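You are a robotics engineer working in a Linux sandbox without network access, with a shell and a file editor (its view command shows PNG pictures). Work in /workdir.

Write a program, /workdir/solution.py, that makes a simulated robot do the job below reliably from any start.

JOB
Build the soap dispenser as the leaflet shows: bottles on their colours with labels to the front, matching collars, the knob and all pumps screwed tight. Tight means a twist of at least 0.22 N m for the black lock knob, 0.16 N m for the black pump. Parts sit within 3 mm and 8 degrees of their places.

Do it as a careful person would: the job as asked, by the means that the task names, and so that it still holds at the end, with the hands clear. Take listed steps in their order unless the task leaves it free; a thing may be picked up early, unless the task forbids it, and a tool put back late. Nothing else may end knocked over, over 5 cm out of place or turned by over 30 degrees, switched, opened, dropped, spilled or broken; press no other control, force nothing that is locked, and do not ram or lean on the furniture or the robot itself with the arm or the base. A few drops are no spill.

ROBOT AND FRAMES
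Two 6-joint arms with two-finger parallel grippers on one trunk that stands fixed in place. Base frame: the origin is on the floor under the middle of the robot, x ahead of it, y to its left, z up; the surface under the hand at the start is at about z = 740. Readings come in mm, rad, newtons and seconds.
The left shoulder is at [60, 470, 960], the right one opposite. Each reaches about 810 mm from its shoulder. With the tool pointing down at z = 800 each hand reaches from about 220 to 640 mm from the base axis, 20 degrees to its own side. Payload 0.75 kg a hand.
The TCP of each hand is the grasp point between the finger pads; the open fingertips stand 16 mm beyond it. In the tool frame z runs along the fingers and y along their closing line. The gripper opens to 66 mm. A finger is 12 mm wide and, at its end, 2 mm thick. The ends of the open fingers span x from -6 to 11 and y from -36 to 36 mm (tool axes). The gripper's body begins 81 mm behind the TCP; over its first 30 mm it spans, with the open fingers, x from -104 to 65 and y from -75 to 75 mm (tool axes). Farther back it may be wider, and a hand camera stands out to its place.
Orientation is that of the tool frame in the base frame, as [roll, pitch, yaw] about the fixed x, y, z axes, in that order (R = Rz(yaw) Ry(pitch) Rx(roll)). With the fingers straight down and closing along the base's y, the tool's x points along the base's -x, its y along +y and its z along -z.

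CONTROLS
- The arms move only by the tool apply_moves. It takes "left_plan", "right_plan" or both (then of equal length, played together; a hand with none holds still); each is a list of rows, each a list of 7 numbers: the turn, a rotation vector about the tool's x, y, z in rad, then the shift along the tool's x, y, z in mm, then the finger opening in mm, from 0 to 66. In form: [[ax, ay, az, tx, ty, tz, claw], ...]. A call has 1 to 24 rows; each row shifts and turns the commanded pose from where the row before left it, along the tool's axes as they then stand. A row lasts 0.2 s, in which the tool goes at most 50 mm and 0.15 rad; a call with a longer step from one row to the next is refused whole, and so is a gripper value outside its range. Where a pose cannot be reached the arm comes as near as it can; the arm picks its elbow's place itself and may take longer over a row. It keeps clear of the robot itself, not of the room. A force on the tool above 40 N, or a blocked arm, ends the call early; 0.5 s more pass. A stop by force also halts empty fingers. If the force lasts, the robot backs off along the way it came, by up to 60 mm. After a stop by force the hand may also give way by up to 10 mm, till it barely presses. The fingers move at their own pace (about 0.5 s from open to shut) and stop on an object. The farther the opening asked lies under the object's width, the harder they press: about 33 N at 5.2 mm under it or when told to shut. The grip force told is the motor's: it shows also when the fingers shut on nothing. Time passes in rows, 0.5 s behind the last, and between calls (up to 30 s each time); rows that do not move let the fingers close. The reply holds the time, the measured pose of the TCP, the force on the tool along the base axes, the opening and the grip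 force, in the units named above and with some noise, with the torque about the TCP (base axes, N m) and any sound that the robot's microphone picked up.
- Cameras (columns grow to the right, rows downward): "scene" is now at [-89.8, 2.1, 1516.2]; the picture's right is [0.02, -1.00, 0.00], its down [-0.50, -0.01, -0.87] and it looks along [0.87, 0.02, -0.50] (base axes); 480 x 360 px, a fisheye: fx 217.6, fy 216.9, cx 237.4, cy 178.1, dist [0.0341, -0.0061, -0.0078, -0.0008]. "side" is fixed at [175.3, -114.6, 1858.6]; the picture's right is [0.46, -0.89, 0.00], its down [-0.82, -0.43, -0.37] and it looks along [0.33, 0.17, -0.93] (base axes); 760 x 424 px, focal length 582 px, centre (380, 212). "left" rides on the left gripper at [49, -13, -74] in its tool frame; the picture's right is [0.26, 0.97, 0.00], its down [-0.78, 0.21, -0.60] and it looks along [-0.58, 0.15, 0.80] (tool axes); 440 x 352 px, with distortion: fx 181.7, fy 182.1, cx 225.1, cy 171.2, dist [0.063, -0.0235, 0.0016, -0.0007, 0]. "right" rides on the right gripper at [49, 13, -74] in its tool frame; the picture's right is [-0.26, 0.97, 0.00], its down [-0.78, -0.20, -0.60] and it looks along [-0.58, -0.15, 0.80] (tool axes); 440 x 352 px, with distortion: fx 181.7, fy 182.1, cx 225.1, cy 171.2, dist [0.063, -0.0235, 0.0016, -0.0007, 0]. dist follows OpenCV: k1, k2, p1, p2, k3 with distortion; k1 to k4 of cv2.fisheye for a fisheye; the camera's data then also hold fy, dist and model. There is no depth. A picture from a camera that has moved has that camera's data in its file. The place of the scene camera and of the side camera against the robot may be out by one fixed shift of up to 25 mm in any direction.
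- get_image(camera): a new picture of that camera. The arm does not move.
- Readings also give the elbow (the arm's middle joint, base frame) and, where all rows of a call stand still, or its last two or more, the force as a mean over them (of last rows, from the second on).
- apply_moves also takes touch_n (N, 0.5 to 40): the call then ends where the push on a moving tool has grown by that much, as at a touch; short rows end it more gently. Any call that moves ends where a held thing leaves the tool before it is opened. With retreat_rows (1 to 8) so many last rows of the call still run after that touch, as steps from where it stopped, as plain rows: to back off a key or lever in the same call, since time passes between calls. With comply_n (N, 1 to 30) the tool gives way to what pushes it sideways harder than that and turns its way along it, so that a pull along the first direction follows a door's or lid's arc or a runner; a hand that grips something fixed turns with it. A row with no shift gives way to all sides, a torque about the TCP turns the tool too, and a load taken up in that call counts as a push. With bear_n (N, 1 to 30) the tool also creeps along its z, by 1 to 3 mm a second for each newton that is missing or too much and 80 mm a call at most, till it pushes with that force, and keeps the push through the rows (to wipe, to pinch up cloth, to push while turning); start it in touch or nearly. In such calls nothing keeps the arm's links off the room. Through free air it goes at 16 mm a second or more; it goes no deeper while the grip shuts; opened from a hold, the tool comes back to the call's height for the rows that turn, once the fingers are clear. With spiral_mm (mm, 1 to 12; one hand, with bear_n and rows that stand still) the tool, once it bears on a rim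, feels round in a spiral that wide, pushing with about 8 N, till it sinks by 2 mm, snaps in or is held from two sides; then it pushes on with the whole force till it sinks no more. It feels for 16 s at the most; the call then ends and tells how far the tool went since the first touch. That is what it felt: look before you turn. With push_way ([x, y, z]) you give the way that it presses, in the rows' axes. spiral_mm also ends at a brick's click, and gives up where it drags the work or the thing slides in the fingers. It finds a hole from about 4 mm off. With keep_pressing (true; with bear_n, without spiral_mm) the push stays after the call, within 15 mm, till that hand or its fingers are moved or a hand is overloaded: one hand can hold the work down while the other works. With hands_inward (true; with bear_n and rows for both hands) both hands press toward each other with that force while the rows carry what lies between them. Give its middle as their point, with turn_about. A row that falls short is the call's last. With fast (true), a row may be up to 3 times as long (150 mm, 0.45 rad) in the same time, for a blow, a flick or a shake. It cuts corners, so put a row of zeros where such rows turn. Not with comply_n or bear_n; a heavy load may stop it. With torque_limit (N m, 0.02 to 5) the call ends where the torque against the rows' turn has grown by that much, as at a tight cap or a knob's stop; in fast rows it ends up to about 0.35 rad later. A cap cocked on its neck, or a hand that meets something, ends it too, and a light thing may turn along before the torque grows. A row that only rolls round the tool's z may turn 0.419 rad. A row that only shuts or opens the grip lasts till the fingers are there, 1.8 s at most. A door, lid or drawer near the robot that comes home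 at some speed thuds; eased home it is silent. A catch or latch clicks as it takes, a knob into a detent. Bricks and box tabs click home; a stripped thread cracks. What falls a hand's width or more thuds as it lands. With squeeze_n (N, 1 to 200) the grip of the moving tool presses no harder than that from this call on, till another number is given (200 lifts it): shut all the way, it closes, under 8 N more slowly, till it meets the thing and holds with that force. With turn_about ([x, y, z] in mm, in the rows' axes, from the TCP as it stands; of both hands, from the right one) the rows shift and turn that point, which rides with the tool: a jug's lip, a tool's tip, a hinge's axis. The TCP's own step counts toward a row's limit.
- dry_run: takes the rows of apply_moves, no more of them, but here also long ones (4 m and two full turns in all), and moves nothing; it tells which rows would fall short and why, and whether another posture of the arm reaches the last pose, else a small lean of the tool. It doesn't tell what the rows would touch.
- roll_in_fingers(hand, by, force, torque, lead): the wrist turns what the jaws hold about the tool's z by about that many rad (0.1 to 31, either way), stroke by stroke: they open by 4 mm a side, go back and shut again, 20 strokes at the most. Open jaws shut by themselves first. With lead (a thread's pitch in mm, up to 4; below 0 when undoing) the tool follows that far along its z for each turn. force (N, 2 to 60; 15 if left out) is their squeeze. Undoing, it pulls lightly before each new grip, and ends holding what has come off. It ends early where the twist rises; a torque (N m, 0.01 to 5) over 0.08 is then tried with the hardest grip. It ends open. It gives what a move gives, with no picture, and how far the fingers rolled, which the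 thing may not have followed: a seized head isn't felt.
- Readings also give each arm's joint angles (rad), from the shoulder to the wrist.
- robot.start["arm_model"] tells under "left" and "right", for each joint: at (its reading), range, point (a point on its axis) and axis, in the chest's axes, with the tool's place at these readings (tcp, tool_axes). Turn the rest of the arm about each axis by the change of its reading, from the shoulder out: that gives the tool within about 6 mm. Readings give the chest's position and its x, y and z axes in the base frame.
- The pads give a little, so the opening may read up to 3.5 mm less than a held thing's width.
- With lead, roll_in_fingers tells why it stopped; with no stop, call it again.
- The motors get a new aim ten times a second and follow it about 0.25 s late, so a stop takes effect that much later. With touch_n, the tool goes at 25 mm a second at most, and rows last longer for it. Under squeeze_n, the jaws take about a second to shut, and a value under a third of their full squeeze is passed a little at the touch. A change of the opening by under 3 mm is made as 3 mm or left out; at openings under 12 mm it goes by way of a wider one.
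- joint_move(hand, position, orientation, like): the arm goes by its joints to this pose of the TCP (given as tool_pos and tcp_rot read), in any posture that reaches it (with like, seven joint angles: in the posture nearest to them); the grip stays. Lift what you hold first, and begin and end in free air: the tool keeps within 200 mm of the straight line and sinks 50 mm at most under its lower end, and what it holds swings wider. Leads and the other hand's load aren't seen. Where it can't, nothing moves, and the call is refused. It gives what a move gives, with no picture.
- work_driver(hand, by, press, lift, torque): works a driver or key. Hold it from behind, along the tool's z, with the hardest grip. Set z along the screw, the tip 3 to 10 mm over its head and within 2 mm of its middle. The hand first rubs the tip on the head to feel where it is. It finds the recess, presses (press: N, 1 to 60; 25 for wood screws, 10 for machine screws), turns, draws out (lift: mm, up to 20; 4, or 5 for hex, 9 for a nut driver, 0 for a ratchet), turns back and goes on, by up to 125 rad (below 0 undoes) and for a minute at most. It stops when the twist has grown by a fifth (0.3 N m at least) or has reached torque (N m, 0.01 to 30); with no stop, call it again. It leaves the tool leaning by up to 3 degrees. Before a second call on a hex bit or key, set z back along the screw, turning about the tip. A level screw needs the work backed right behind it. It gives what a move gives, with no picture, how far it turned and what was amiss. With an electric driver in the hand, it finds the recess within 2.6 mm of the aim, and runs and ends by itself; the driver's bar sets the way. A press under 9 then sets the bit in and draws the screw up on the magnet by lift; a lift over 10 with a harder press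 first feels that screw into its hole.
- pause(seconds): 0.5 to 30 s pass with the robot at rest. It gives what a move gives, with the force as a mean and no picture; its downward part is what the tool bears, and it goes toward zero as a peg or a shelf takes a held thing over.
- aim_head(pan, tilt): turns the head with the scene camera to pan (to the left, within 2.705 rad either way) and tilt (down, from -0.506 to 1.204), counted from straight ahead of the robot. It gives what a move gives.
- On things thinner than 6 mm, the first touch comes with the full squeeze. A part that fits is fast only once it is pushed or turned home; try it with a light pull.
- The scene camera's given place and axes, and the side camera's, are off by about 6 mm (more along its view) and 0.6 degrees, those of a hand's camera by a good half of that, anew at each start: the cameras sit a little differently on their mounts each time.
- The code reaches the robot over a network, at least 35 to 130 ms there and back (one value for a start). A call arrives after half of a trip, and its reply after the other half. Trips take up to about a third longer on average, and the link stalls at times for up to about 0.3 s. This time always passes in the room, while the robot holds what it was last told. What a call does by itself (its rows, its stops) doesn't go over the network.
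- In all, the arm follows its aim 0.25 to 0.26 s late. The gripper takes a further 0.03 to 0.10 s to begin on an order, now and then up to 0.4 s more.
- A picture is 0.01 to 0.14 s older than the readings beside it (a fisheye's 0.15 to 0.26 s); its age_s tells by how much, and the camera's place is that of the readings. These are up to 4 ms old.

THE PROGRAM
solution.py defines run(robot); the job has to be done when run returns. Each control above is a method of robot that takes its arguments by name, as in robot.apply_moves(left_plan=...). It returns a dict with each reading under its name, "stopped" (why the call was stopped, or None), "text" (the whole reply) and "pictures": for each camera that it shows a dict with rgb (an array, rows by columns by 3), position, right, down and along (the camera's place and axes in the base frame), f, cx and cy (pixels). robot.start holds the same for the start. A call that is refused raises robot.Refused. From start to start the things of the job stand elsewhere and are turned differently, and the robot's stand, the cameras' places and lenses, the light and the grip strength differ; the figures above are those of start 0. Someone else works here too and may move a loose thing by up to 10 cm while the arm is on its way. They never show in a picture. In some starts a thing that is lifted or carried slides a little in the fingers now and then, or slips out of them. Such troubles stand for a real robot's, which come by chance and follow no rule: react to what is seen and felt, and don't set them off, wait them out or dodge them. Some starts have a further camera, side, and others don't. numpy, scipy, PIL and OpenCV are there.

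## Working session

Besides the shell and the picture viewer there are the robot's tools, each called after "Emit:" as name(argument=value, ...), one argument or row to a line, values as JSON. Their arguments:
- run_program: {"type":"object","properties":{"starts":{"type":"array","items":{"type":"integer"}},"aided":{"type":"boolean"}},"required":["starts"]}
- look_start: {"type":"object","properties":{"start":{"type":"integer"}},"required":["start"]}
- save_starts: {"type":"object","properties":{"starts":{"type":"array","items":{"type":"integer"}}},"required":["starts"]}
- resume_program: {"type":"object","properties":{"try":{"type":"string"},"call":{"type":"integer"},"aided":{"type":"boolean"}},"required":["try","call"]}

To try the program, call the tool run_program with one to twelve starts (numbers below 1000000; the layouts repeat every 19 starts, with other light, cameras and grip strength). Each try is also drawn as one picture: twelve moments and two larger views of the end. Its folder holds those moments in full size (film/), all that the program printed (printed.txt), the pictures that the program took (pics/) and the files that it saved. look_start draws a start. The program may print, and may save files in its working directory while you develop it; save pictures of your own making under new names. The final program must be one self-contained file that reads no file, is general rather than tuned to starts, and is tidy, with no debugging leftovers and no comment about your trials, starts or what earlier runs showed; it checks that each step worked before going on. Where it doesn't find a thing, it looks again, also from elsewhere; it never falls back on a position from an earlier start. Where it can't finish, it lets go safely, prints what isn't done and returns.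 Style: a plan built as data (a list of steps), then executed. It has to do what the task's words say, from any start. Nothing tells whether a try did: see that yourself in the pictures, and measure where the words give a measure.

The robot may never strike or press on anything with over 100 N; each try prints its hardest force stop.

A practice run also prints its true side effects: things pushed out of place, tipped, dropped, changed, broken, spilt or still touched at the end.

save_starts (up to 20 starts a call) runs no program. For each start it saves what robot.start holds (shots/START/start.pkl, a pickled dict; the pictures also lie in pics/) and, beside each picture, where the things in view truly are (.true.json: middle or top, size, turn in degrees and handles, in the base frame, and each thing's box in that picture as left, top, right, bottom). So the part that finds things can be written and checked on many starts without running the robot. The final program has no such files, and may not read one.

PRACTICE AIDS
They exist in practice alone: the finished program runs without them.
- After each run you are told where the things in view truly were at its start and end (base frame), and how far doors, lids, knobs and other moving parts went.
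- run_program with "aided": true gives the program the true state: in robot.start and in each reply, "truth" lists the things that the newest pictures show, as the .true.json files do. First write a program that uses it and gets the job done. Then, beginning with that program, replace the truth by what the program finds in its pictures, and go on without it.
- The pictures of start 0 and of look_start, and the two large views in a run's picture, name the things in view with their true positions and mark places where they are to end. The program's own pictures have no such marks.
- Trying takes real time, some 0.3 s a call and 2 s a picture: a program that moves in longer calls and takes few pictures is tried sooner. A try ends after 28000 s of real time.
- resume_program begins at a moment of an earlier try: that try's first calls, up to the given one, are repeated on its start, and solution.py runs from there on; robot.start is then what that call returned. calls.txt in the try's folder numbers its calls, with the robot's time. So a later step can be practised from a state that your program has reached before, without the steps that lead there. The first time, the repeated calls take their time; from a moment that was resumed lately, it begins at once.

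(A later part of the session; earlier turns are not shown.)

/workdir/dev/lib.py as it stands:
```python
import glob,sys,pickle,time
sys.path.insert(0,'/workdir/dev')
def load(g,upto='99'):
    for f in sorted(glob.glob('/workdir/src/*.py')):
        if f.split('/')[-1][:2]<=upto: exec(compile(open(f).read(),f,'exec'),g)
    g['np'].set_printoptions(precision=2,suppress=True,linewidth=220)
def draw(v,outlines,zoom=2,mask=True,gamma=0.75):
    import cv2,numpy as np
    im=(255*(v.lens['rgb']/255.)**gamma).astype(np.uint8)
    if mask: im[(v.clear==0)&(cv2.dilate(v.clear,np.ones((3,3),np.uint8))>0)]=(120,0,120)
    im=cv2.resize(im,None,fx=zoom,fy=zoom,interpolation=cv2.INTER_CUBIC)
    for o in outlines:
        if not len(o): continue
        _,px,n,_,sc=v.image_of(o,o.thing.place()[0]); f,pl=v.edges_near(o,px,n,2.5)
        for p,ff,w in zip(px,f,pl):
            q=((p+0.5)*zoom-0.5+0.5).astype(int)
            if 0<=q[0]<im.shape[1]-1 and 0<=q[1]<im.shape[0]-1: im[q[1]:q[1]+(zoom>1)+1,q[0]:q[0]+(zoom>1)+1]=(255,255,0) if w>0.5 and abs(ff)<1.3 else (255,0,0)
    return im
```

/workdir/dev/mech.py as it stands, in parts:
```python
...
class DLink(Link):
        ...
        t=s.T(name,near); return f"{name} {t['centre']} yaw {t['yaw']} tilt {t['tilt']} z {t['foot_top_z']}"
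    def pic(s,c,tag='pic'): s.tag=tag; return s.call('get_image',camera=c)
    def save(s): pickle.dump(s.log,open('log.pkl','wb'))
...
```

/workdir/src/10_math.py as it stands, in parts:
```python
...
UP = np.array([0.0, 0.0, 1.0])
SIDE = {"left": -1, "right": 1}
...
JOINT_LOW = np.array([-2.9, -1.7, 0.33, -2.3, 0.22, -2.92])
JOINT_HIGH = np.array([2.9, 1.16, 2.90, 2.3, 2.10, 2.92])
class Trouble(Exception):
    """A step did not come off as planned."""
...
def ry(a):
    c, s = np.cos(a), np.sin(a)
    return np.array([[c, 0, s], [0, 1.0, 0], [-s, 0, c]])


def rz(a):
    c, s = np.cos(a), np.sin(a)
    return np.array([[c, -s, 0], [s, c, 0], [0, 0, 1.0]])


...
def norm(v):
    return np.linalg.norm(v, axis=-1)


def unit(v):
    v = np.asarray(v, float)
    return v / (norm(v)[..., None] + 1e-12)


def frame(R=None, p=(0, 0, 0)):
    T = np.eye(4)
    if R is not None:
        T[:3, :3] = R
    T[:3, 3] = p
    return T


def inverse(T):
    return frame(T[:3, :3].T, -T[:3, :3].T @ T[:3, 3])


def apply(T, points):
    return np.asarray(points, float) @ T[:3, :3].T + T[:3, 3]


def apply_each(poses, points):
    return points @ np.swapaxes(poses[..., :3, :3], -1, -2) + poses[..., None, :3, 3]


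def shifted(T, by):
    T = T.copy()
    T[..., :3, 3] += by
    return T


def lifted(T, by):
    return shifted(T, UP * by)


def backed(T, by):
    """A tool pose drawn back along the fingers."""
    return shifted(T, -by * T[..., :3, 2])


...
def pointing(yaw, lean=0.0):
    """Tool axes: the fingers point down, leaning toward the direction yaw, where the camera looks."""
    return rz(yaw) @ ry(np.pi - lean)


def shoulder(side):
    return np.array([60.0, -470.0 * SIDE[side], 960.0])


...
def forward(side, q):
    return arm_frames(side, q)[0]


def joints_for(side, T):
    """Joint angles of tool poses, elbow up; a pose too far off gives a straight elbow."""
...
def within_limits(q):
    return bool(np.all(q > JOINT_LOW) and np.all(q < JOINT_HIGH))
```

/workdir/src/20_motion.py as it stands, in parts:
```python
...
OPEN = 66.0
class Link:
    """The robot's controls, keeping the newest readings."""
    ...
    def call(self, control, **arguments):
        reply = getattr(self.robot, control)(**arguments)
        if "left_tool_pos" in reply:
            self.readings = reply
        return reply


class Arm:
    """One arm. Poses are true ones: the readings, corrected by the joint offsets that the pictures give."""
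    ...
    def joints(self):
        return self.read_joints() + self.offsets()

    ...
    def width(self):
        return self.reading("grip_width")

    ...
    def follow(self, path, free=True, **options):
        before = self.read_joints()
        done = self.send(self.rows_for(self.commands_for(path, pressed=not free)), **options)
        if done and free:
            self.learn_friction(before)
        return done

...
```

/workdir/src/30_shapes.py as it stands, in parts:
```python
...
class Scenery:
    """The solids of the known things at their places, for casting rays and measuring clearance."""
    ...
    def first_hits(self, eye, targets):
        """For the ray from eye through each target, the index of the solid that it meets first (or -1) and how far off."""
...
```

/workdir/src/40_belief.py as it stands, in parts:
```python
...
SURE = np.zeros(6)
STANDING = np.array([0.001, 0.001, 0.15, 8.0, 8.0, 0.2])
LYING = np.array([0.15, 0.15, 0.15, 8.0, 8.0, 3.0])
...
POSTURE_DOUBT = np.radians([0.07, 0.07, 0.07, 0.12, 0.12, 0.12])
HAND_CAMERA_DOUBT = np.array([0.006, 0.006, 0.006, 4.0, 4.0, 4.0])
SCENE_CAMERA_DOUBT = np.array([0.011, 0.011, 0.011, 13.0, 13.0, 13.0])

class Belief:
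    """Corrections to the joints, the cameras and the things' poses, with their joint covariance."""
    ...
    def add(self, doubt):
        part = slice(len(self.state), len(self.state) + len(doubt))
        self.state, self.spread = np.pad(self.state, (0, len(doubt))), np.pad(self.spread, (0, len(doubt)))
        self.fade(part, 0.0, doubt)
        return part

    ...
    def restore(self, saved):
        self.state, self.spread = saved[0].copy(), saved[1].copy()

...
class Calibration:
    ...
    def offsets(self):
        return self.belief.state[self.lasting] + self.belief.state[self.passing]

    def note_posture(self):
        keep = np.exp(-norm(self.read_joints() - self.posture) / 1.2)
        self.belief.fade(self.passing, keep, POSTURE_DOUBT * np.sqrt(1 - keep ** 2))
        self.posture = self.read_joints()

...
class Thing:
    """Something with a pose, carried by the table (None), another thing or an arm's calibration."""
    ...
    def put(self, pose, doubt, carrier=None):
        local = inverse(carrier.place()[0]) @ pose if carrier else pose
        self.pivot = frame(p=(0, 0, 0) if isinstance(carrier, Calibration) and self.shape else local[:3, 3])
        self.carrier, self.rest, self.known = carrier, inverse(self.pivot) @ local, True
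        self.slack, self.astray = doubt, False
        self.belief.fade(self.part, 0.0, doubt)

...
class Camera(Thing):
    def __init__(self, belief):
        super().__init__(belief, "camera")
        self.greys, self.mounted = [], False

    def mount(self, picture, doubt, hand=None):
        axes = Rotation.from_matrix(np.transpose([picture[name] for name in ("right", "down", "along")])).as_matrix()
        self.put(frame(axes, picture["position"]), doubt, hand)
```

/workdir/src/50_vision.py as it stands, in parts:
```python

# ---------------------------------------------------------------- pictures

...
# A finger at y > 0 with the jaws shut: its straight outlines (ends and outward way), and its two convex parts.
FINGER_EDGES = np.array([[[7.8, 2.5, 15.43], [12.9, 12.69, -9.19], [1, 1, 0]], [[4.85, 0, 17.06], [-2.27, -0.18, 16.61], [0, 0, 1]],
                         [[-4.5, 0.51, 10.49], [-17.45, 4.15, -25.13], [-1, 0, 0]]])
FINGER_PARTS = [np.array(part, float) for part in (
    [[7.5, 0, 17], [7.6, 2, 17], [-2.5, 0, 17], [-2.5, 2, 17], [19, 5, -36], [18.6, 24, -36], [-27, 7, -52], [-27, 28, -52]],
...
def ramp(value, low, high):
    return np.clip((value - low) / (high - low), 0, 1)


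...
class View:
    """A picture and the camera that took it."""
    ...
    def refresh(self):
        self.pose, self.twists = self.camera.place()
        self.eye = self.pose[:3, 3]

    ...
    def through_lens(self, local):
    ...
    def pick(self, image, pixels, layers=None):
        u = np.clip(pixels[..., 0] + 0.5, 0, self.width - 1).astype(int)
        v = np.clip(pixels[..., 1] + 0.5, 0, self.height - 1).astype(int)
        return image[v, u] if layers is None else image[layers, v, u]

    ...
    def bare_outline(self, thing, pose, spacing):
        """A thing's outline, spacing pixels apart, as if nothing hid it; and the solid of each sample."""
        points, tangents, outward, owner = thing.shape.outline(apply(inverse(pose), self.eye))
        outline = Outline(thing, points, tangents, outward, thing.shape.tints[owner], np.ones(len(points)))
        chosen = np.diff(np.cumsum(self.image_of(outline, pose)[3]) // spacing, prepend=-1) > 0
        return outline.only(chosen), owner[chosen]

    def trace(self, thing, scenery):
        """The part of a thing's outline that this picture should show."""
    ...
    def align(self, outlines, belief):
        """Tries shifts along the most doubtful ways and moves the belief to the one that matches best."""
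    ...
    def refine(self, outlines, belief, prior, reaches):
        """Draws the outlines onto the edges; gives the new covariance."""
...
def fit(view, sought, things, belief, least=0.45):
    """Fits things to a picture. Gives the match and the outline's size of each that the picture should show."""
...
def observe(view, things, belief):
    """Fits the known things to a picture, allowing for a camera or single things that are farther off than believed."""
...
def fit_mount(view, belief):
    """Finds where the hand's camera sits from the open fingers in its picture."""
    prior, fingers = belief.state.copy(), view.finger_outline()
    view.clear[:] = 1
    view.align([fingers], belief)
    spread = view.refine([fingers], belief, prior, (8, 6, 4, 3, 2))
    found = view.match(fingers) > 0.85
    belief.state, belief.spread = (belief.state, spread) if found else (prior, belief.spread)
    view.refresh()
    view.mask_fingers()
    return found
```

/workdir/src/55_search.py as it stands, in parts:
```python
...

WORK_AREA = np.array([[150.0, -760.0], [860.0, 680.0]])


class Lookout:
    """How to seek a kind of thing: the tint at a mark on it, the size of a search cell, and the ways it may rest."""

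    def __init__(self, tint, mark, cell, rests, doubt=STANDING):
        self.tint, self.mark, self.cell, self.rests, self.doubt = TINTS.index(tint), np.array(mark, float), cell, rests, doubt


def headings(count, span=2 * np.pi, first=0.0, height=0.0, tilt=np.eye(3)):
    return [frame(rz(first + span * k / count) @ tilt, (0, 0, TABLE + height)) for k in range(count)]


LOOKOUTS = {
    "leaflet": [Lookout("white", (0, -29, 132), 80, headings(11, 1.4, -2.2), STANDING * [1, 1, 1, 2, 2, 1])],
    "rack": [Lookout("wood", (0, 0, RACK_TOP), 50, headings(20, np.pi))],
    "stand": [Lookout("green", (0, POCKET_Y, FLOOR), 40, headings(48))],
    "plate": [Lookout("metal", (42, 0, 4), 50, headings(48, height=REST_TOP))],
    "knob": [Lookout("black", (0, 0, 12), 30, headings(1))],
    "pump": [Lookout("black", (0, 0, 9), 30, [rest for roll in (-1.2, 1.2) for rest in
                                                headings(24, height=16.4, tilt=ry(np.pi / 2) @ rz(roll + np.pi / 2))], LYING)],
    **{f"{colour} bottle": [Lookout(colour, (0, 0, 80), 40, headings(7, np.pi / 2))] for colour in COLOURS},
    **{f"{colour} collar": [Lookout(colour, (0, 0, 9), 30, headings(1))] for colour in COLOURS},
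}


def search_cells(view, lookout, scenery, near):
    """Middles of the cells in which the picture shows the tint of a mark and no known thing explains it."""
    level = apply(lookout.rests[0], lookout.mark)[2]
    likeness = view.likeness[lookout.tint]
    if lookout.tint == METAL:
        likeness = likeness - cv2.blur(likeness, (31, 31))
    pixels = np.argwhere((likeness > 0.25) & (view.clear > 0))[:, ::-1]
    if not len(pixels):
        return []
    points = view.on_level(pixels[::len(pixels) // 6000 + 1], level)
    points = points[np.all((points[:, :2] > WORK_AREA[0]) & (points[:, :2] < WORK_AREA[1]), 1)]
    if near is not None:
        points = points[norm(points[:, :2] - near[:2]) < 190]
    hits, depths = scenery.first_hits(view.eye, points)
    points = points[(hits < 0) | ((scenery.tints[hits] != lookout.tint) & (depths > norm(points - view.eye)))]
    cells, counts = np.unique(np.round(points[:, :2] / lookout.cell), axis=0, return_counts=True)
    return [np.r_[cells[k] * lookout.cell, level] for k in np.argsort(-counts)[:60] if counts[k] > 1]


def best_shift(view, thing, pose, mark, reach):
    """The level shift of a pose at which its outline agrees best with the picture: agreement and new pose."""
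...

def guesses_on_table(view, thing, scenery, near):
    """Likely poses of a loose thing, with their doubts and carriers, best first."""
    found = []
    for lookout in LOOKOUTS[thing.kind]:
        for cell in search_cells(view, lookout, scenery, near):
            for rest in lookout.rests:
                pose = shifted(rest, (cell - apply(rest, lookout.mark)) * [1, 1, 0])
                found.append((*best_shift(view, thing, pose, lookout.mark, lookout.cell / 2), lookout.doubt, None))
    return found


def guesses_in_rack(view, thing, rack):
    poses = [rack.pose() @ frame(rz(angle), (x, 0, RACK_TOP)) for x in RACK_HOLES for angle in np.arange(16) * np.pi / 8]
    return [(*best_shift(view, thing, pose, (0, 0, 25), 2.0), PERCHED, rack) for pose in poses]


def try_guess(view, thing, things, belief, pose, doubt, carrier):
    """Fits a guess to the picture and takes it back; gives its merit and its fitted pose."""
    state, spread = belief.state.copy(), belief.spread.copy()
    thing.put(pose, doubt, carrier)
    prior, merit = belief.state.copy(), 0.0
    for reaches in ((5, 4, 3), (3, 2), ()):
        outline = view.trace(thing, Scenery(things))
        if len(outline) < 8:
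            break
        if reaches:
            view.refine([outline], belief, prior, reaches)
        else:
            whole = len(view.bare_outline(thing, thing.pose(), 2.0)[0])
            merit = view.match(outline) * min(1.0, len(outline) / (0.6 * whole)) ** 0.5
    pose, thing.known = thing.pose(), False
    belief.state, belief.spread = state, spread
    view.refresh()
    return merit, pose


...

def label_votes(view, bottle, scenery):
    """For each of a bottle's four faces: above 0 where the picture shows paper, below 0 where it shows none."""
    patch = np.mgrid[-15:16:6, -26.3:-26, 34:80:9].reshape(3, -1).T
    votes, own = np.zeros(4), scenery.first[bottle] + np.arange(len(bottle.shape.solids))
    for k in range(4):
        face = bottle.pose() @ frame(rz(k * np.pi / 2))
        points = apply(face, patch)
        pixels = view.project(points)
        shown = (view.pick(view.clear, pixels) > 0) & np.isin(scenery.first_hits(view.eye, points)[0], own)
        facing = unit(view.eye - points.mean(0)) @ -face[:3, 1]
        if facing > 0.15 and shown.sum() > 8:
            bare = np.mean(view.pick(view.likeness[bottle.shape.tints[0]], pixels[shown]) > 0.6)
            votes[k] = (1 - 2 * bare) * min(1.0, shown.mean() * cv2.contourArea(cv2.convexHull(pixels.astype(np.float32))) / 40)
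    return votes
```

View /tmp/m.png

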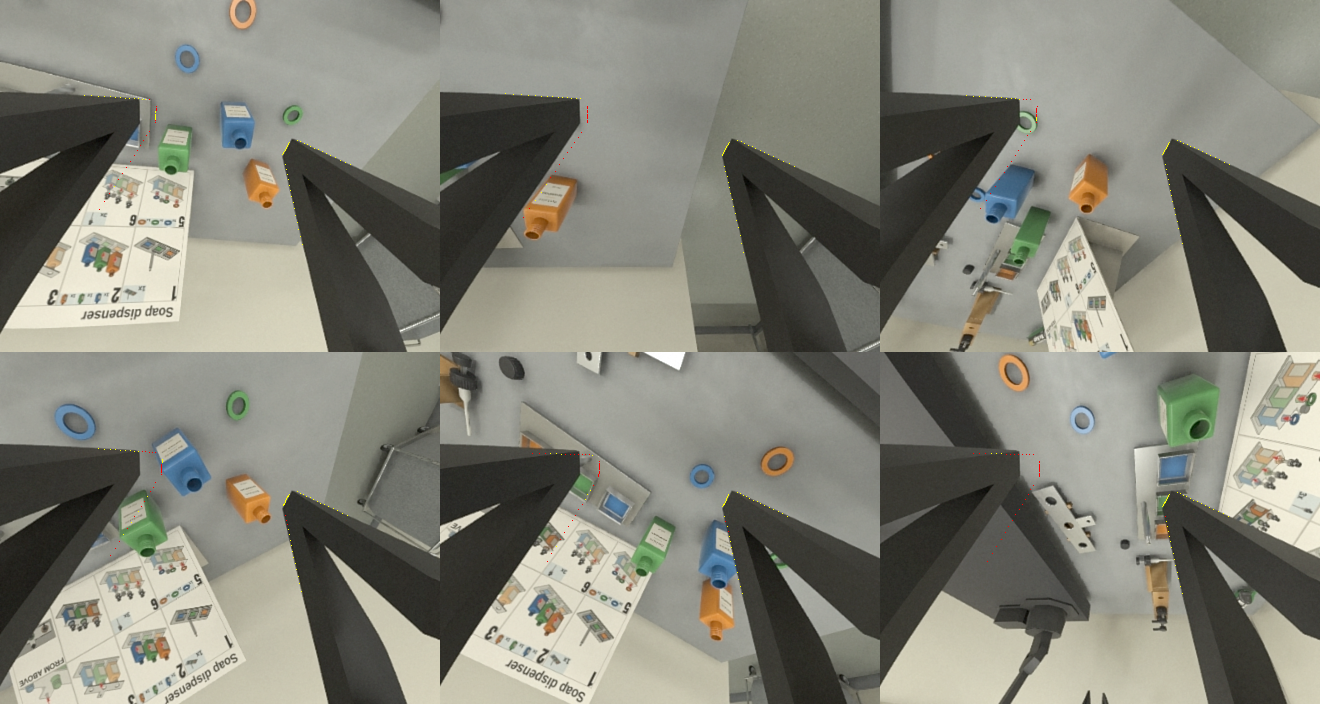

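```bash
cd /workdir && python - <<'EOF'
p='src/40_belief.py'; s=open(p).read()
s=s.replace("HAND_CAMERA_DOUBT = np.array([0.006, 0.006, 0.006, 4.0, 4.0, 4.0])","HAND_CAMERA_DOUBT = np.array([0.006, 0.006, 0.006, 6.0, 4.0, 7.0])")
s=s.replace("SCENE_CAMERA_DOUBT = np.array([0.011, 0.011, 0.011, 13.0, 13.0, 13.0])","SCENE_CAMERA_DOUBT = np.array([0.011, 0.011, 0.011, 15.0, 15.0, 17.0])")
open(p,'w').write(s)
p='src/50_vision.py'; s=open(p).read()
s=s.replace('''    view.align([fingers], belief)
    spread = view.refine([fingers], belief, prior, (8, 6, 4, 3, 2))
    found = view.match(fingers) > 0.85
''','''    for _ in range(3):
        view.align([fingers], belief)
        spread = view.refine([fingers], belief, prior, (8, 6, 4, 3, 2))
        found = view.match(fingers) > 0.85
        if found:
            break
''')
# fingers: shift by the offset measured against the kinematic fit
s=s.replace('''FINGER_EDGES = np.array([[[7.8, 2.5, 15.43], [12.9, 12.69, -9.19], [1, 1, 0]], [[4.85, 0, 17.06], [-2.27, -0.18, 16.61], [0, 0, 1]],
                         [[-4.5, 0.51, 10.49], [-17.45, 4.15, -25.13], [-1, 0, 0]]])''',
'''FINGER_EDGES = np.array([[[8.3, 2.5, 14.63], [13.4, 12.69, -9.99], [1, 1, 0]], [[5.35, 0, 16.26], [-1.77, -0.18, 15.81], [0, 0, 1]],
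                         [[-4.0, 0.51, 9.69], [-16.95, 4.15, -25.93], [-1, 0, 0]]])''')
s=s.replace('FINGER_PARTS = [np.array(part, float) for part in (','FINGER_PARTS = [np.array(part) + [0.5, 0, -0.8] for part in (')
open(p,'w').write(s)

p='src/55_search.py'; s=open(p).read()
a=s.index('class Lookout'); b=s.index('def search_cells')
s=s[:a]+'''class Lookout:
    """How to seek a kind of thing: the tint at a mark on it, the size of a search cell, the ways it may rest, the merit asked."""

    def __init__(self, tint, mark, cell, rests, least, doubt=STANDING):
        self.tint, self.mark, self.cell = TINTS.index(tint), np.array(mark, float), cell
        self.rests, self.least, self.doubt = rests, least, doubt


def headings(count, span=2 * np.pi, first=0.0, height=0.0, tilt=np.eye(3)):
    return [frame(rz(first + span * k / count) @ tilt, (0, 0, TABLE + height)) for k in range(count)]


LYING_PUMPS = [rest for roll in (0.37, 2.77) for rest in headings(24, height=16.4, tilt=ry(np.pi / 2) @ rz(roll))]
LOOKOUTS = {
    "leaflet": Lookout("white", (0, -29, 132), 80, headings(11, 1.4, -2.2), 0.4, STANDING * [1, 1, 1, 2, 2, 1]),
    "rack": Lookout("wood", (0, 0, RACK_TOP), 50, headings(20, np.pi), 0.6),
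    "stand": Lookout("green", (0, POCKET_Y, FLOOR), 40, headings(48), 0.55),
    "plate": Lookout("metal", (42, 0, 4), 50, headings(48, height=REST_TOP), 0.68),
    "knob": Lookout("black", (0, 0, 12), 30, headings(1), 0.85),
    "pump": Lookout("black", (0, 0, 9), 30, LYING_PUMPS, 0.68, LYING),
    **{f"{colour} bottle": Lookout(colour, (0, 0, 80), 40, headings(7, np.pi / 2), 0.55) for colour in COLOURS},
    **{f"{colour} collar": Lookout(colour, (0, 0, 9), 30, headings(1), 0.52) for colour in COLOURS},
}


'''+s[b:]
a=s.index('def guesses_on_table'); b=s.index('def guesses_in_rack')
s=s[:a]+'''def guesses_on_table(view, thing, scenery, near):
    """Poses that a loose thing may have: agreement, pose, doubt and carrier."""
    lookout = LOOKOUTS[thing.kind]
    poses = [shifted(rest, (cell - apply(rest, lookout.mark)) * [1, 1, 0])
             for cell in search_cells(view, lookout, scenery, near) for rest in lookout.rests]
    return [(*best_shift(view, thing, pose, lookout.mark, lookout.cell / 2), lookout.doubt, None) for pose in poses]


'''+s[b:]
a=s.index('def try_guess'); b=s.index('def label_votes')
s=s[:a]+'''def try_guess(view, probe, things, belief, pose, doubt, carrier):
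    """Fits a guess to the picture and takes it back; gives its merit and its fitted pose."""
    saved = belief.saved()
    probe.put(pose, doubt, carrier)
    prior, merit = belief.state.copy(), 0.0
    for reaches in ((5, 4, 3), (3, 2), ()):
        outline = view.trace(probe, Scenery([*things, probe]))
        if len(outline) < 8:
            break
        if reaches:
            view.refine([outline], belief, prior, reaches)
        else:
            whole = len(view.bare_outline(probe, probe.pose(), 2.0)[0])
            merit = view.match(outline) * min(1.0, len(outline) / (0.6 * whole)) ** 0.5
    pose = probe.pose()
    belief.restore(saved)
    view.refresh()
    return merit, pose


def search(view, thing, things, belief, near=None):
    """Seeks a thing all over a picture, or near a place, and puts it where it is found."""
    probe, things = copy.copy(thing), [other for other in things if other is not thing and not other.astray]
    probe.shape, scenery = SHAPES[thing.kind], Scenery(things)
    guesses = guesses_on_table(view, probe, scenery, near)
    for rack in things:
        if thing.kind == "pump" and rack.kind == "rack" and rack.known:
            guesses += guesses_in_rack(view, probe, rack)
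    tried, best = [], (LOOKOUTS[thing.kind].least, None)
    for agreement, pose, doubt, carrier in sorted(guesses, key=lambda guess: -guess[0])[:150]:
        skin = apply(pose, probe.shape.skin)
        if agreement < 0.15 or len(tried) == 8:
            break
        if any(norm(skin - other).max() < 14 for other in tried):
            continue
        if scenery.gaps(skin[skin[:, 2] > pose[2, 3] + 6] if carrier else skin, floor=0).min() > -6:
            tried.append(skin)
            merit, fitted = try_guess(view, probe, things, belief, pose, doubt, carrier)
            if merit > best[0]:
                best = merit, (fitted, doubt, carrier)
    if best[1]:
        thing.put(*best[1])
        thing.shape, thing.votes = probe.shape, np.zeros(4)
    return bool(best[1])


'''+s[b:]
s+='''

def note_label(view, bottle, scenery):
    """Once the label's face is seen, or the three others are, the bottle's frame is turned to have it in front."""
    bottle.votes = np.clip(bottle.votes + label_votes(view, bottle, scenery), -1.5, 1.5)
    face = int(np.argmax(bottle.votes))
    if bottle.votes[face] > 0.6 or (np.sort(bottle.votes)[2] < -0.6 < bottle.votes[face]):
        bottle.rest, bottle.votes = bottle.rest @ frame(rz(face * np.pi / 2)), np.roll(bottle.votes, -face)
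        bottle.shape = LABELLED[bottle.kind]
'''
open(p,'w').write(s)
p='src/10_math.py'; s=open(p).read()
s='import copy\nfrom collections import namedtuple\n\n'+s
open(p,'w').write(s)
EOF
cat > src/60_planning.py <<'EOF'


# ---------------------------------------------------------------- planning

HAND_BODY = np.array([*([0, y, -82, 24] for y in (-52, -26, 0, 26, 52)), [51, -11, -76, 16], [51, 11, -76, 16],
                      [-86, 0, -110, 35], [-45, 0, -115, 26], [0, 0, -130, 34], [0, 0, -170, 36], [0, 0, -205, 45]], float)
JOINT_SPARE = np.array([0.0, 0.06, 0.22, 0.1, 0.1, 0.1])
JOINT_EASE = np.array([0.3, 0.3, 0.45, 0.8, 0.5, 0.5])
STANDOFF = 75.0
CRUISE = TABLE + 160  # hands and loads travel above this level where they can

Transfer = namedtuple("Transfer", "cost arm grasp seat")
Seats = namedtuple("Seats", "carrier poses rims")  # poses on the carrier; heights at which the part may catch on its way down


def hand_balls(opening):
    """Balls that fill the hand: their middles, their radii, and the gap wanted round each."""
    rise = np.array([1, 5, 10, 16, 24, 34, 46, 60, 74.0])
    half, radius = np.minimum(5.5 + 0.33 * rise, 26), np.minimum(1 + 0.215 * rise, 12)
    fingers = [np.c_[2 + across * (half - radius), side * (opening / 2 + 0.1 * rise + radius), 16 - rise, radius]
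               for side in (-1, 1) for across in (-1, 0, 1)]
    balls = np.vstack([*fingers, HAND_BODY])
    return balls[:, :3], balls[:, 3], np.clip(1.5 + 0.3 * (16 - balls[:, 2]), 2, 25)


def strain(arm, tools):
    """The cost of tool poses from the joints' nearness to their limits; infinite out of reach."""
    q = joints_for(arm.side, tools) - arm.offsets()
    room = np.minimum(q - JOINT_LOW, JOINT_HIGH - q) - JOINT_SPARE
    return np.where(room.min(-1) > 0, np.sum(ramp(room, JOINT_EASE, 0) ** 2, -1), np.inf)


def crowding(scenery, tools, opening):
    """The cost of tool poses from the hand's nearness to things; infinite where it would touch."""
    middles, radii, wanted = hand_balls(opening)
    ease = (scenery.gaps(apply_each(tools, middles), radii) / wanted).min(-1)
    return np.where(ease > 0.2, 4 * ramp(ease, 1, 0) ** 2, np.inf)


class Handling:
    """The ways to hold a kind of part: across a pinch point that lies depth beyond the TCP, at various yaws and leans."""

    def __init__(self, kind, width, opening, pinch, depth, leans, yaws=np.arange(24) * np.pi / 12):
        self.width, self.opening, self.pinch, self.depth, self.leans = width, opening, np.array(pinch, float), depth, leans
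        alone = Thing(Belief(), kind)
        alone.put(np.eye(4), SURE)
        grasps = np.array([self.grasp(yaw, lean) for lean in leans for yaw in yaws])
        middles, radii, _ = hand_balls(width + 3)
        clear = Scenery([alone]).gaps(apply_each(grasps, middles), radii, floor=-1e3).min(1) > 1
        self.grasps, self.costs = grasps[clear], np.repeat(np.abs(leans) + (np.array(leans) < 0) * 0.2, len(yaws))[clear]

    def grasp(self, yaw, lean):
        R = pointing(yaw, lean)
        return frame(R, self.pinch + 4 * abs(lean) * UP - R @ [1.5, 0, self.depth])


CARRYING = {
    "plate": Handling("plate", 31.8, 52, (0, 44, 2), 4.5, (-0.3, 0, 0.2, 0.4, 0.55), (-np.pi / 2, np.pi / 2)),
    "knob": Handling("knob", 28, 52, (0, 0, 10.5), 11, (-0.3, 0, 0.2, 0.4, 0.55, 0.7)),
    "pump": Handling("pump", 32.8, 54, (0, 0, 10), 10, (-1.1, -0.9, -0.3, 0, 0.25, 0.5, 0.7, 0.85, 1.0, 1.15)),
    **dict.fromkeys([f"{colour} bottle" for colour in COLOURS], Handling("blue bottle", 23.6, 50, (0, 0, 116), 7, (-0.3, 0, 0.2, 0.4, 0.6, 0.8))),
    **dict.fromkeys([f"{colour} collar" for colour in COLOURS], Handling("blue collar", 39.4, 60, (0, 0, 5.5), 13, (-0.3, 0, 0.2, 0.4, 0.55))),
}


def site_strain(arm, tools, rise):
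    """The cost of working at tool poses, coming from behind them and rising from them."""
    return strain(arm, tools) + 0.3 * (strain(arm, backed(tools, STANDOFF)) + strain(arm, lifted(tools, rise)))


def site_crowding(scenery, tools, opening, rise):
    poses = np.array([tools, backed(tools, 30), backed(tools, STANDOFF), lifted(tools, rise)])
    return crowding(scenery, poses, opening).max(0) if len(tools) else np.zeros(0)


def grasp_costs(arm, scenery, handling, pose, rise):
    tools = pose @ handling.grasps
    costs = handling.costs + site_strain(arm, tools, rise)
    reached = np.isfinite(costs)
    costs[reached] += site_crowding(scenery, tools[reached], handling.opening, rise)
    return costs


def transfers(arm, scenery, opening, grasps, costs, seats):
    """The cheapest pairs of a grasp and a seat, given what each grasp costs so far."""
    base, rise = seats.carrier.pose() if seats.carrier else np.eye(4), seats.rims[0] + 15
    tools = (base @ seats.poses)[:, None] @ grasps
    totals = (costs + site_strain(arm, tools, rise)).ravel()
    order, found = np.argsort(totals)[:np.isfinite(totals).sum()], []
    for start in range(0, min(len(order), 1500), 60):
        batch = order[start:start + 60]
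        if found and totals[batch[0]] > found[0].cost:
            break
        full = totals[batch] + site_crowding(scenery, tools.reshape(-1, 4, 4)[batch], opening, rise)
        found += [Transfer(cost, arm, grasps[k % len(grasps)], seats.poses[k // len(grasps)]) for cost, k in zip(full, batch) if cost < np.inf]
        found.sort(key=lambda transfer: transfer.cost)
    return found


def path_rows(side, path):
    """How many rows each stretch of a joint path takes, and the tool's poses along it."""
    poses = np.array([forward(side, q) for q in path])
    cosines = (np.einsum("kij,kij->k", poses[1:, :3, :3], poses[:-1, :3, :3]) - 1) / 2
    rows = [norm(np.diff(poses[:, :3, 3], axis=0)) / 38, np.arccos(np.clip(cosines, -1, 1)) / 0.135, np.abs(np.diff(path, axis=0)).max(1) / 0.16]
    return np.max(rows, 0) + 1e-6, poses


def route(arm, scenery, goal, load):
    """Joint waypoints to a goal that keep the hand and its load (points in the tool's frame) clear."""
    middles, radii, _ = hand_balls(arm.width())
    middles, radii = np.vstack([middles, load]), np.r_[radii, np.zeros(len(load))]

    def leg(a, b, tight_ends):
        rows, poses = path_rows(arm.side, np.linspace(a, b, int(np.abs(b - a).max() / 0.07) + 4))
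        balls = apply_each(poses, middles)
        gaps = scenery.gaps(balls, radii, 35.0).min(1)
        sideways = norm(np.diff(poses[:, :2, 3], axis=0)) / 38
        low = ramp((balls[1:, :, 2] - radii).min(1), CRUISE, CRUISE - 40) @ sideways
        touching = gaps.min() < min([10.0, *(0.7 * gaps[end] - 0.5 for end in tight_ends)])
        return rows.sum() + 1.5 * low + 25 * ramp(gaps[1:], 35, 0) ** 2 @ rows + 1e4 * touching

    def stops_near(q):
        pose = forward(arm.side, q)
        inward = unit((shoulder(arm.side) - pose[:3, 3]) * [1, 1, 0])
        poses = [shifted(pose, up * UP + back * inward) for up in (40, 90, 150) for back in (0, 60, 140) if pose[2, 3] + up < 1120]
        return [q] + [stop for stop in (joints_for(arm.side, pose) for pose in poses) if within_limits(stop - arm.offsets())]

    start, end = arm.joints(), joints_for(arm.side, goal)
    starts = [(leg(start, stop, [0]), stop) for stop in stops_near(start)]
    ends = [(leg(stop, end, [-1]), stop) for stop in stops_near(end)]
    pairs = sorted(((a + b + np.abs(p - q).max() / 0.16, a + b, p, q) for a, p in starts for b, q in ends), key=lambda pair: pair[0])
    best = 1e4, None
    for least, so_far, p, q in pairs:
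        if least < best[0]:
            cost = so_far + leg(p, q, [0] * (p is start) + [-1] * (q is end))
            best = min(best, (cost, [start, p, q, end]), key=lambda option: option[0])
    if best[1] is None:
        raise Trouble("there is no clear way for the arm")
    return best[1]


def timed(side, waypoints):
    """One joint position for each row along waypoints, eased at both ends."""
    path = np.vstack([np.linspace(a, b, 12) for a, b in zip(waypoints, waypoints[1:])])
    times = np.r_[0, np.cumsum(path_rows(side, path)[0])]
    paces = np.r_[0.35, 0.7, np.ones(max(int(times[-1] - 1.0), 0)), 0.7, 0.35]
    moments = np.cumsum(paces) / paces.sum() * times[-1]
    return np.transpose([np.interp(moments, times, joint) for joint in path.T])


def viewpoints(arm, scenery, points, yaw=None, facing=None, distances=(170, 240, 310)):
    """Tool poses from which the hand's camera sees points well, with their costs, best first."""
    middle, view = points.mean(0), arm.camera.last_open_view
    bearing = np.arctan2(*(middle - shoulder(arm.side))[[1, 0]])
    turns, leans, backs = np.array([(turn, lean, back) for turn in np.arange(-7, 8) * 0.35 for lean in (-0.25, 0.0, 0.25, 0.5, 0.75) for back in distances]).T
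    axes = np.array([frame(pointing(bearing + turn, lean), middle) for turn, lean in zip(turns, leans)])
    tools = backed(axes, backs[:, None])
    tools = np.vstack([tools, shifted(tools, tools[:, :3, 0] * backs[:, None] * 0.6)])
    eyes = tools @ inverse(arm.pose()) @ arm.camera.pose()
    local = (points - eyes[:, None, :3, 3]) @ eyes[:, :3, :3]
    shown = (view.pick(view.clear, view.through_lens(local)) > 0) & (local[..., 2] > 40)
    costs = 0.5 * strain(arm, tools) + 6 * (1 - shown.mean(1)) + norm(eyes[:, :3, 3] - middle) / 300
    costs += 0.1 * np.abs(joints_for(arm.side, tools) - arm.joints()).max(1) + 2 * ramp(tools[:, 2, 3], CRUISE + 30, CRUISE - 30)
    if yaw is not None:
        costs += np.tile(np.abs(turns - yaw * SIDE[arm.side]), 2)
    if facing is not None:
        costs += 8 * ramp(unit(eyes[:, :3, 3] - middle) @ facing, 0.5, 0.1)
    best = [k for k in np.argsort(costs)[:25] if costs[k] < np.inf]
    for k in best:
        depths = scenery.first_hits(eyes[k, :3, 3], points)[1]
        costs[k] += 6 * np.mean(shown[k] & (depths < norm(points - eyes[k, :3, 3]) - 30)) + 2 * crowding(scenery, tools[k], OPEN + 20)
    return sorted(((costs[k], arm, tools[k]) for k in best if costs[k] < np.inf), key=lambda option: option[0])
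EOF
cat > src/70_cell.py <<'EOF'


# ---------------------------------------------------------------- looking and moving

LARGE = ("leaflet", "rack", *(f"{colour} bottle" for colour in COLOURS), "stand")
SMALL = ("plate", *(f"{colour} collar" for colour in COLOURS), "pump", "pump", "pump", "knob")


def patch(x, y, reach):
    """Points on a square of the table."""
    return np.mgrid[-1:1:5j, -1:1:5j, 0:1].reshape(3, -1).T * reach + [x, y, TABLE + 15]


class Cell:
    """The robot, and what it knows of the things on the table."""

    def __init__(self, robot):
        self.link, self.belief = Link(robot), Belief()
        self.arms = {side: Arm(self.link, side, self.belief) for side in SIDE}
        self.head = Camera(self.belief)
        self.things = [Thing(self.belief, kind) for kind in ("room", "rest", *LARGE, *SMALL)]
        self.thing("room").put(np.eye(4), SURE)
        for arm in self.arms.values():
            self.view_from(arm, robot.start["pictures"][arm.side])

    def thing(self, kind):
        return next(thing for thing in self.things if thing.kind == kind)

    def held_by(self, arm):
        return next((thing for thing in self.things if thing.known and thing.carrier is arm.hand), None)

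    def scenery(self, *without):
        return Scenery([thing for thing in self.things if thing not in without and not isinstance(thing.carrier, Calibration)])

    def view_from(self, arm, picture):
        arm.hand.note_posture()
        view = View(picture, arm.camera, arm.hand, arm.width())
        if arm.width() > OPEN - 1:
            arm.camera.mounted = arm.camera.mounted or fit_mount(view, self.belief)
            arm.camera.last_open_view = view
        return view

    def look_over(self):
        """Seeks the large things with the head's camera."""
        picture = self.link.call("get_image", camera="scene")["pictures"]["scene"]
        self.head.mount(picture, SCENE_CAMERA_DOUBT)
        view = View(picture, self.head)
        found = [thing for thing in map(self.thing, LARGE) if not thing.known and search(view, thing, self.things, self.belief)]
        fit(view, found, self.things, self.belief)
        for thing in found:
            thing.doubt(0.4 * STANDING)

    def look(self, arm, seeking=()):
        """Brings the belief up to date from a picture of the hand's camera; gives the things that it confirms."""
        view = self.view_from(arm, self.link.call("get_image", camera=arm.side)["pictures"][arm.side])
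        seen = observe(view, self.things, self.belief)
        for thing, (match, size) in seen.items():
            if match > 0.5 or size > 30:
                thing.astray = match < 0.35 and not thing.fixed and not isinstance(thing.carrier, Calibration)
        missing = [thing for thing in self.things if thing.kind in LOOKOUTS and (thing.astray and thing in seen or thing in seeking)]
        failed, found = set(), []
        for thing in missing:
            if thing.kind not in failed and (thing.astray or not thing.known):
                near = None if thing in seeking else thing.pose()[:3, 3]
                found.append(thing) if search(view, thing, self.things, self.belief, near) else failed.add(thing.kind)
        if found:
            seen.update(fit(view, found, self.things, self.belief))
        if self.thing("plate") in found and not self.thing("rest").known:
            self.thing("rest").put(lifted(self.thing("plate").pose(), -REST_TOP), SURE, self.thing("plate"))
        confirmed = [thing for thing, (match, size) in seen.items() if match > 0.5 and size >= 12]
        for thing in confirmed:
            if thing.kind in LABELLED:
                note_label(view, thing, Scenery(self.things))
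        return confirmed

    def park(self, arm):
        if not arm.parked:
            self.move(arm, frame(pointing(0.6 * SIDE[arm.side]), (230, -640 * SIDE[arm.side], 1060)))
            arm.parked = True

    def travel(self, arm, goal):
        """Takes a hand to a goal through free air, with the other arm out of the way."""
        for other in self.arms.values():
            if other is not arm:
                self.park(other)
        arm.parked = False
        self.move(arm, goal)

    def move(self, arm, goal):
        held = self.held_by(arm)
        load = apply(inverse(arm.pose()) @ held.pose(), held.shape.skin) if held else np.zeros((0, 3))
        if not arm.follow(timed(arm.side, route(arm, self.scenery(), goal, load))):
            raise Trouble(f"the {arm.side} arm was stopped on its way")

    def look_at(self, points, sides=tuple(SIDE), seeking=(), **wishes):
        """Looks at points from the best viewpoint of the given arms."""
        options = [(cost + 0.7 * arm.parked, arm, tool) for side in sides
                   for cost, arm, tool in viewpoints(self.arms[side], self.scenery(), points, **wishes)[:1]]
        if not options:
            return []
        _, arm, tool = min(options, key=lambda option: option[0])
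        arm.claw = OPEN
        self.travel(arm, tool)
        return self.look(arm, seeking)

    def seek(self, thing):
        """Looks over the table, spot by spot and from several sides, till a thing is found."""
        rack = self.thing("rack")
        hints = [thing.pose()[:3, 3]] if thing.known else []
        if thing.kind == "pump" and rack.known:
            hints += [apply(rack.pose(), (x, 0, 0)) for x in (-150, 150, 0)]
        spots = [np.array([x, y, TABLE]) for x in (270, 430, 590) for y in range(-600, 601, 200)]
        spots = hints + sorted(spots, key=lambda spot: min(norm(spot - hint) for hint in hints or [spots[3]]))
        views = [(spot, yaw) for spot in hints for yaw in (0.0, 1.2, -1.2)] + [(spot, yaw) for yaw in (0.0, 1.2) for spot in spots]
        for spot, yaw in views:
            if thing.known and not thing.astray:
                return
            self.look_at(patch(*spot[:2], 90), seeking=[thing], yaw=yaw)
        if thing.astray or not thing.known:
            raise Trouble(f"the {thing.kind} was not found")

    def seek_label(self, bottle):
        """Looks at a bottle's unseen faces till the label's face is known."""
        for attempt in range(5):
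            if bottle.shape is LABELLED[bottle.kind]:
                return
            faces = [bottle.pose() @ frame(rz(k * np.pi / 2)) for k in range(4) if bottle.votes[k] > -0.6]
            faces = sorted(faces or [bottle.pose()], key=lambda face: -face[0, 1])
            face = faces[attempt // 2 % len(faces)]
            self.look_at(apply(face, LABEL_POINTS), facing=-face[:3, 1] @ rz(0.5 * (attempt % 2)))
        if bottle.shape is not LABELLED[bottle.kind]:
            raise Trouble(f"the label of the {bottle.kind} was not found")
EOF
python - <<'EOF'
p='/workdir/src/55_search.py'; s=open(p).read()
s=s.replace('''    patch = np.mgrid[-15:16:6, -26.3:-26, 34:80:9].reshape(3, -1).T
''','').replace('apply(face, patch)','apply(face, LABEL_POINTS)')
s=s.replace('''[860.0, 680.0]])
''','''[860.0, 680.0]])
LABEL_POINTS = np.mgrid[-15:16:6, -26.3:-26, 34:80:9].reshape(3, -1).T
''')
open(p,'w').write(s)
p='/workdir/src/40_belief.py'; s=open(p).read()
s=s.replace("self.greys, self.mounted = [], False","self.greys, self.mounted, self.last_open_view = [], False, None")
open(p,'w').write(s)
EOF
cd dev; export OMP_NUM_THREADS=1 OPENBLAS_NUM_THREADS=1; python -c "
from lib import *; t0=time.time(); load(globals(),'70'); print(time.time()-t0)
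for k,h in CARRYING.items(): print(k,len(h.grasps))
h=CARRYING['pump']
for lean in h.leans: print(lean,[int(np.degrees(y)) for y in np.arange(24)*np.pi/12+1e-9 if any(np.allclose(h.grasp(y,lean),g) for g in h.grasps)])
"
```

```text
0.5568811893463135
plate 10
knob 144
pump 166
orange bottle 144
green bottle 144
blue bottle 144
orange collar 120
green collar 120
blue collar 120
-1.1 [0, 15, 30, 45, 60, 75, 90, 105, 120, 135, 150, 165, 180, 240, 255, 270, 285, 300]
-0.9 [0, 15, 30, 45, 60, 75, 90, 105, 120, 135, 150, 165, 180, 240, 255, 270, 285, 300]
-0.3 [30, 45, 60, 75, 90, 105, 120, 135, 150, 240, 255, 270, 285, 300]
0 [45, 60, 75, 90, 105, 120, 135, 225, 240, 255, 270, 285, 300, 315]
0.25 [60, 75, 90, 105, 120, 210, 225, 240, 255, 270, 285, 300, 315, 330]
0.5 [60, 75, 90, 105, 120, 195, 210, 225, 240, 255, 270, 285, 300, 315, 330, 345]
0.7 [60, 75, 90, 105, 120, 195, 210, 225, 240, 255, 270, 285, 300, 315, 330, 345]
0.85 [0, 60, 75, 90, 105, 120, 180, 195, 210, 225, 240, 255, 270, 285, 300, 315, 330, 345]
1.0 [0, 60, 75, 90, 105, 120, 180, 195, 210, 225, 240, 255, 270, 285, 300, 315, 330, 345]
1.15 [0, 15, 60, 75, 90, 105, 120, 165, 180, 195, 210, 225, 240, 255, 270, 285, 300, 315, 330, 345]
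```

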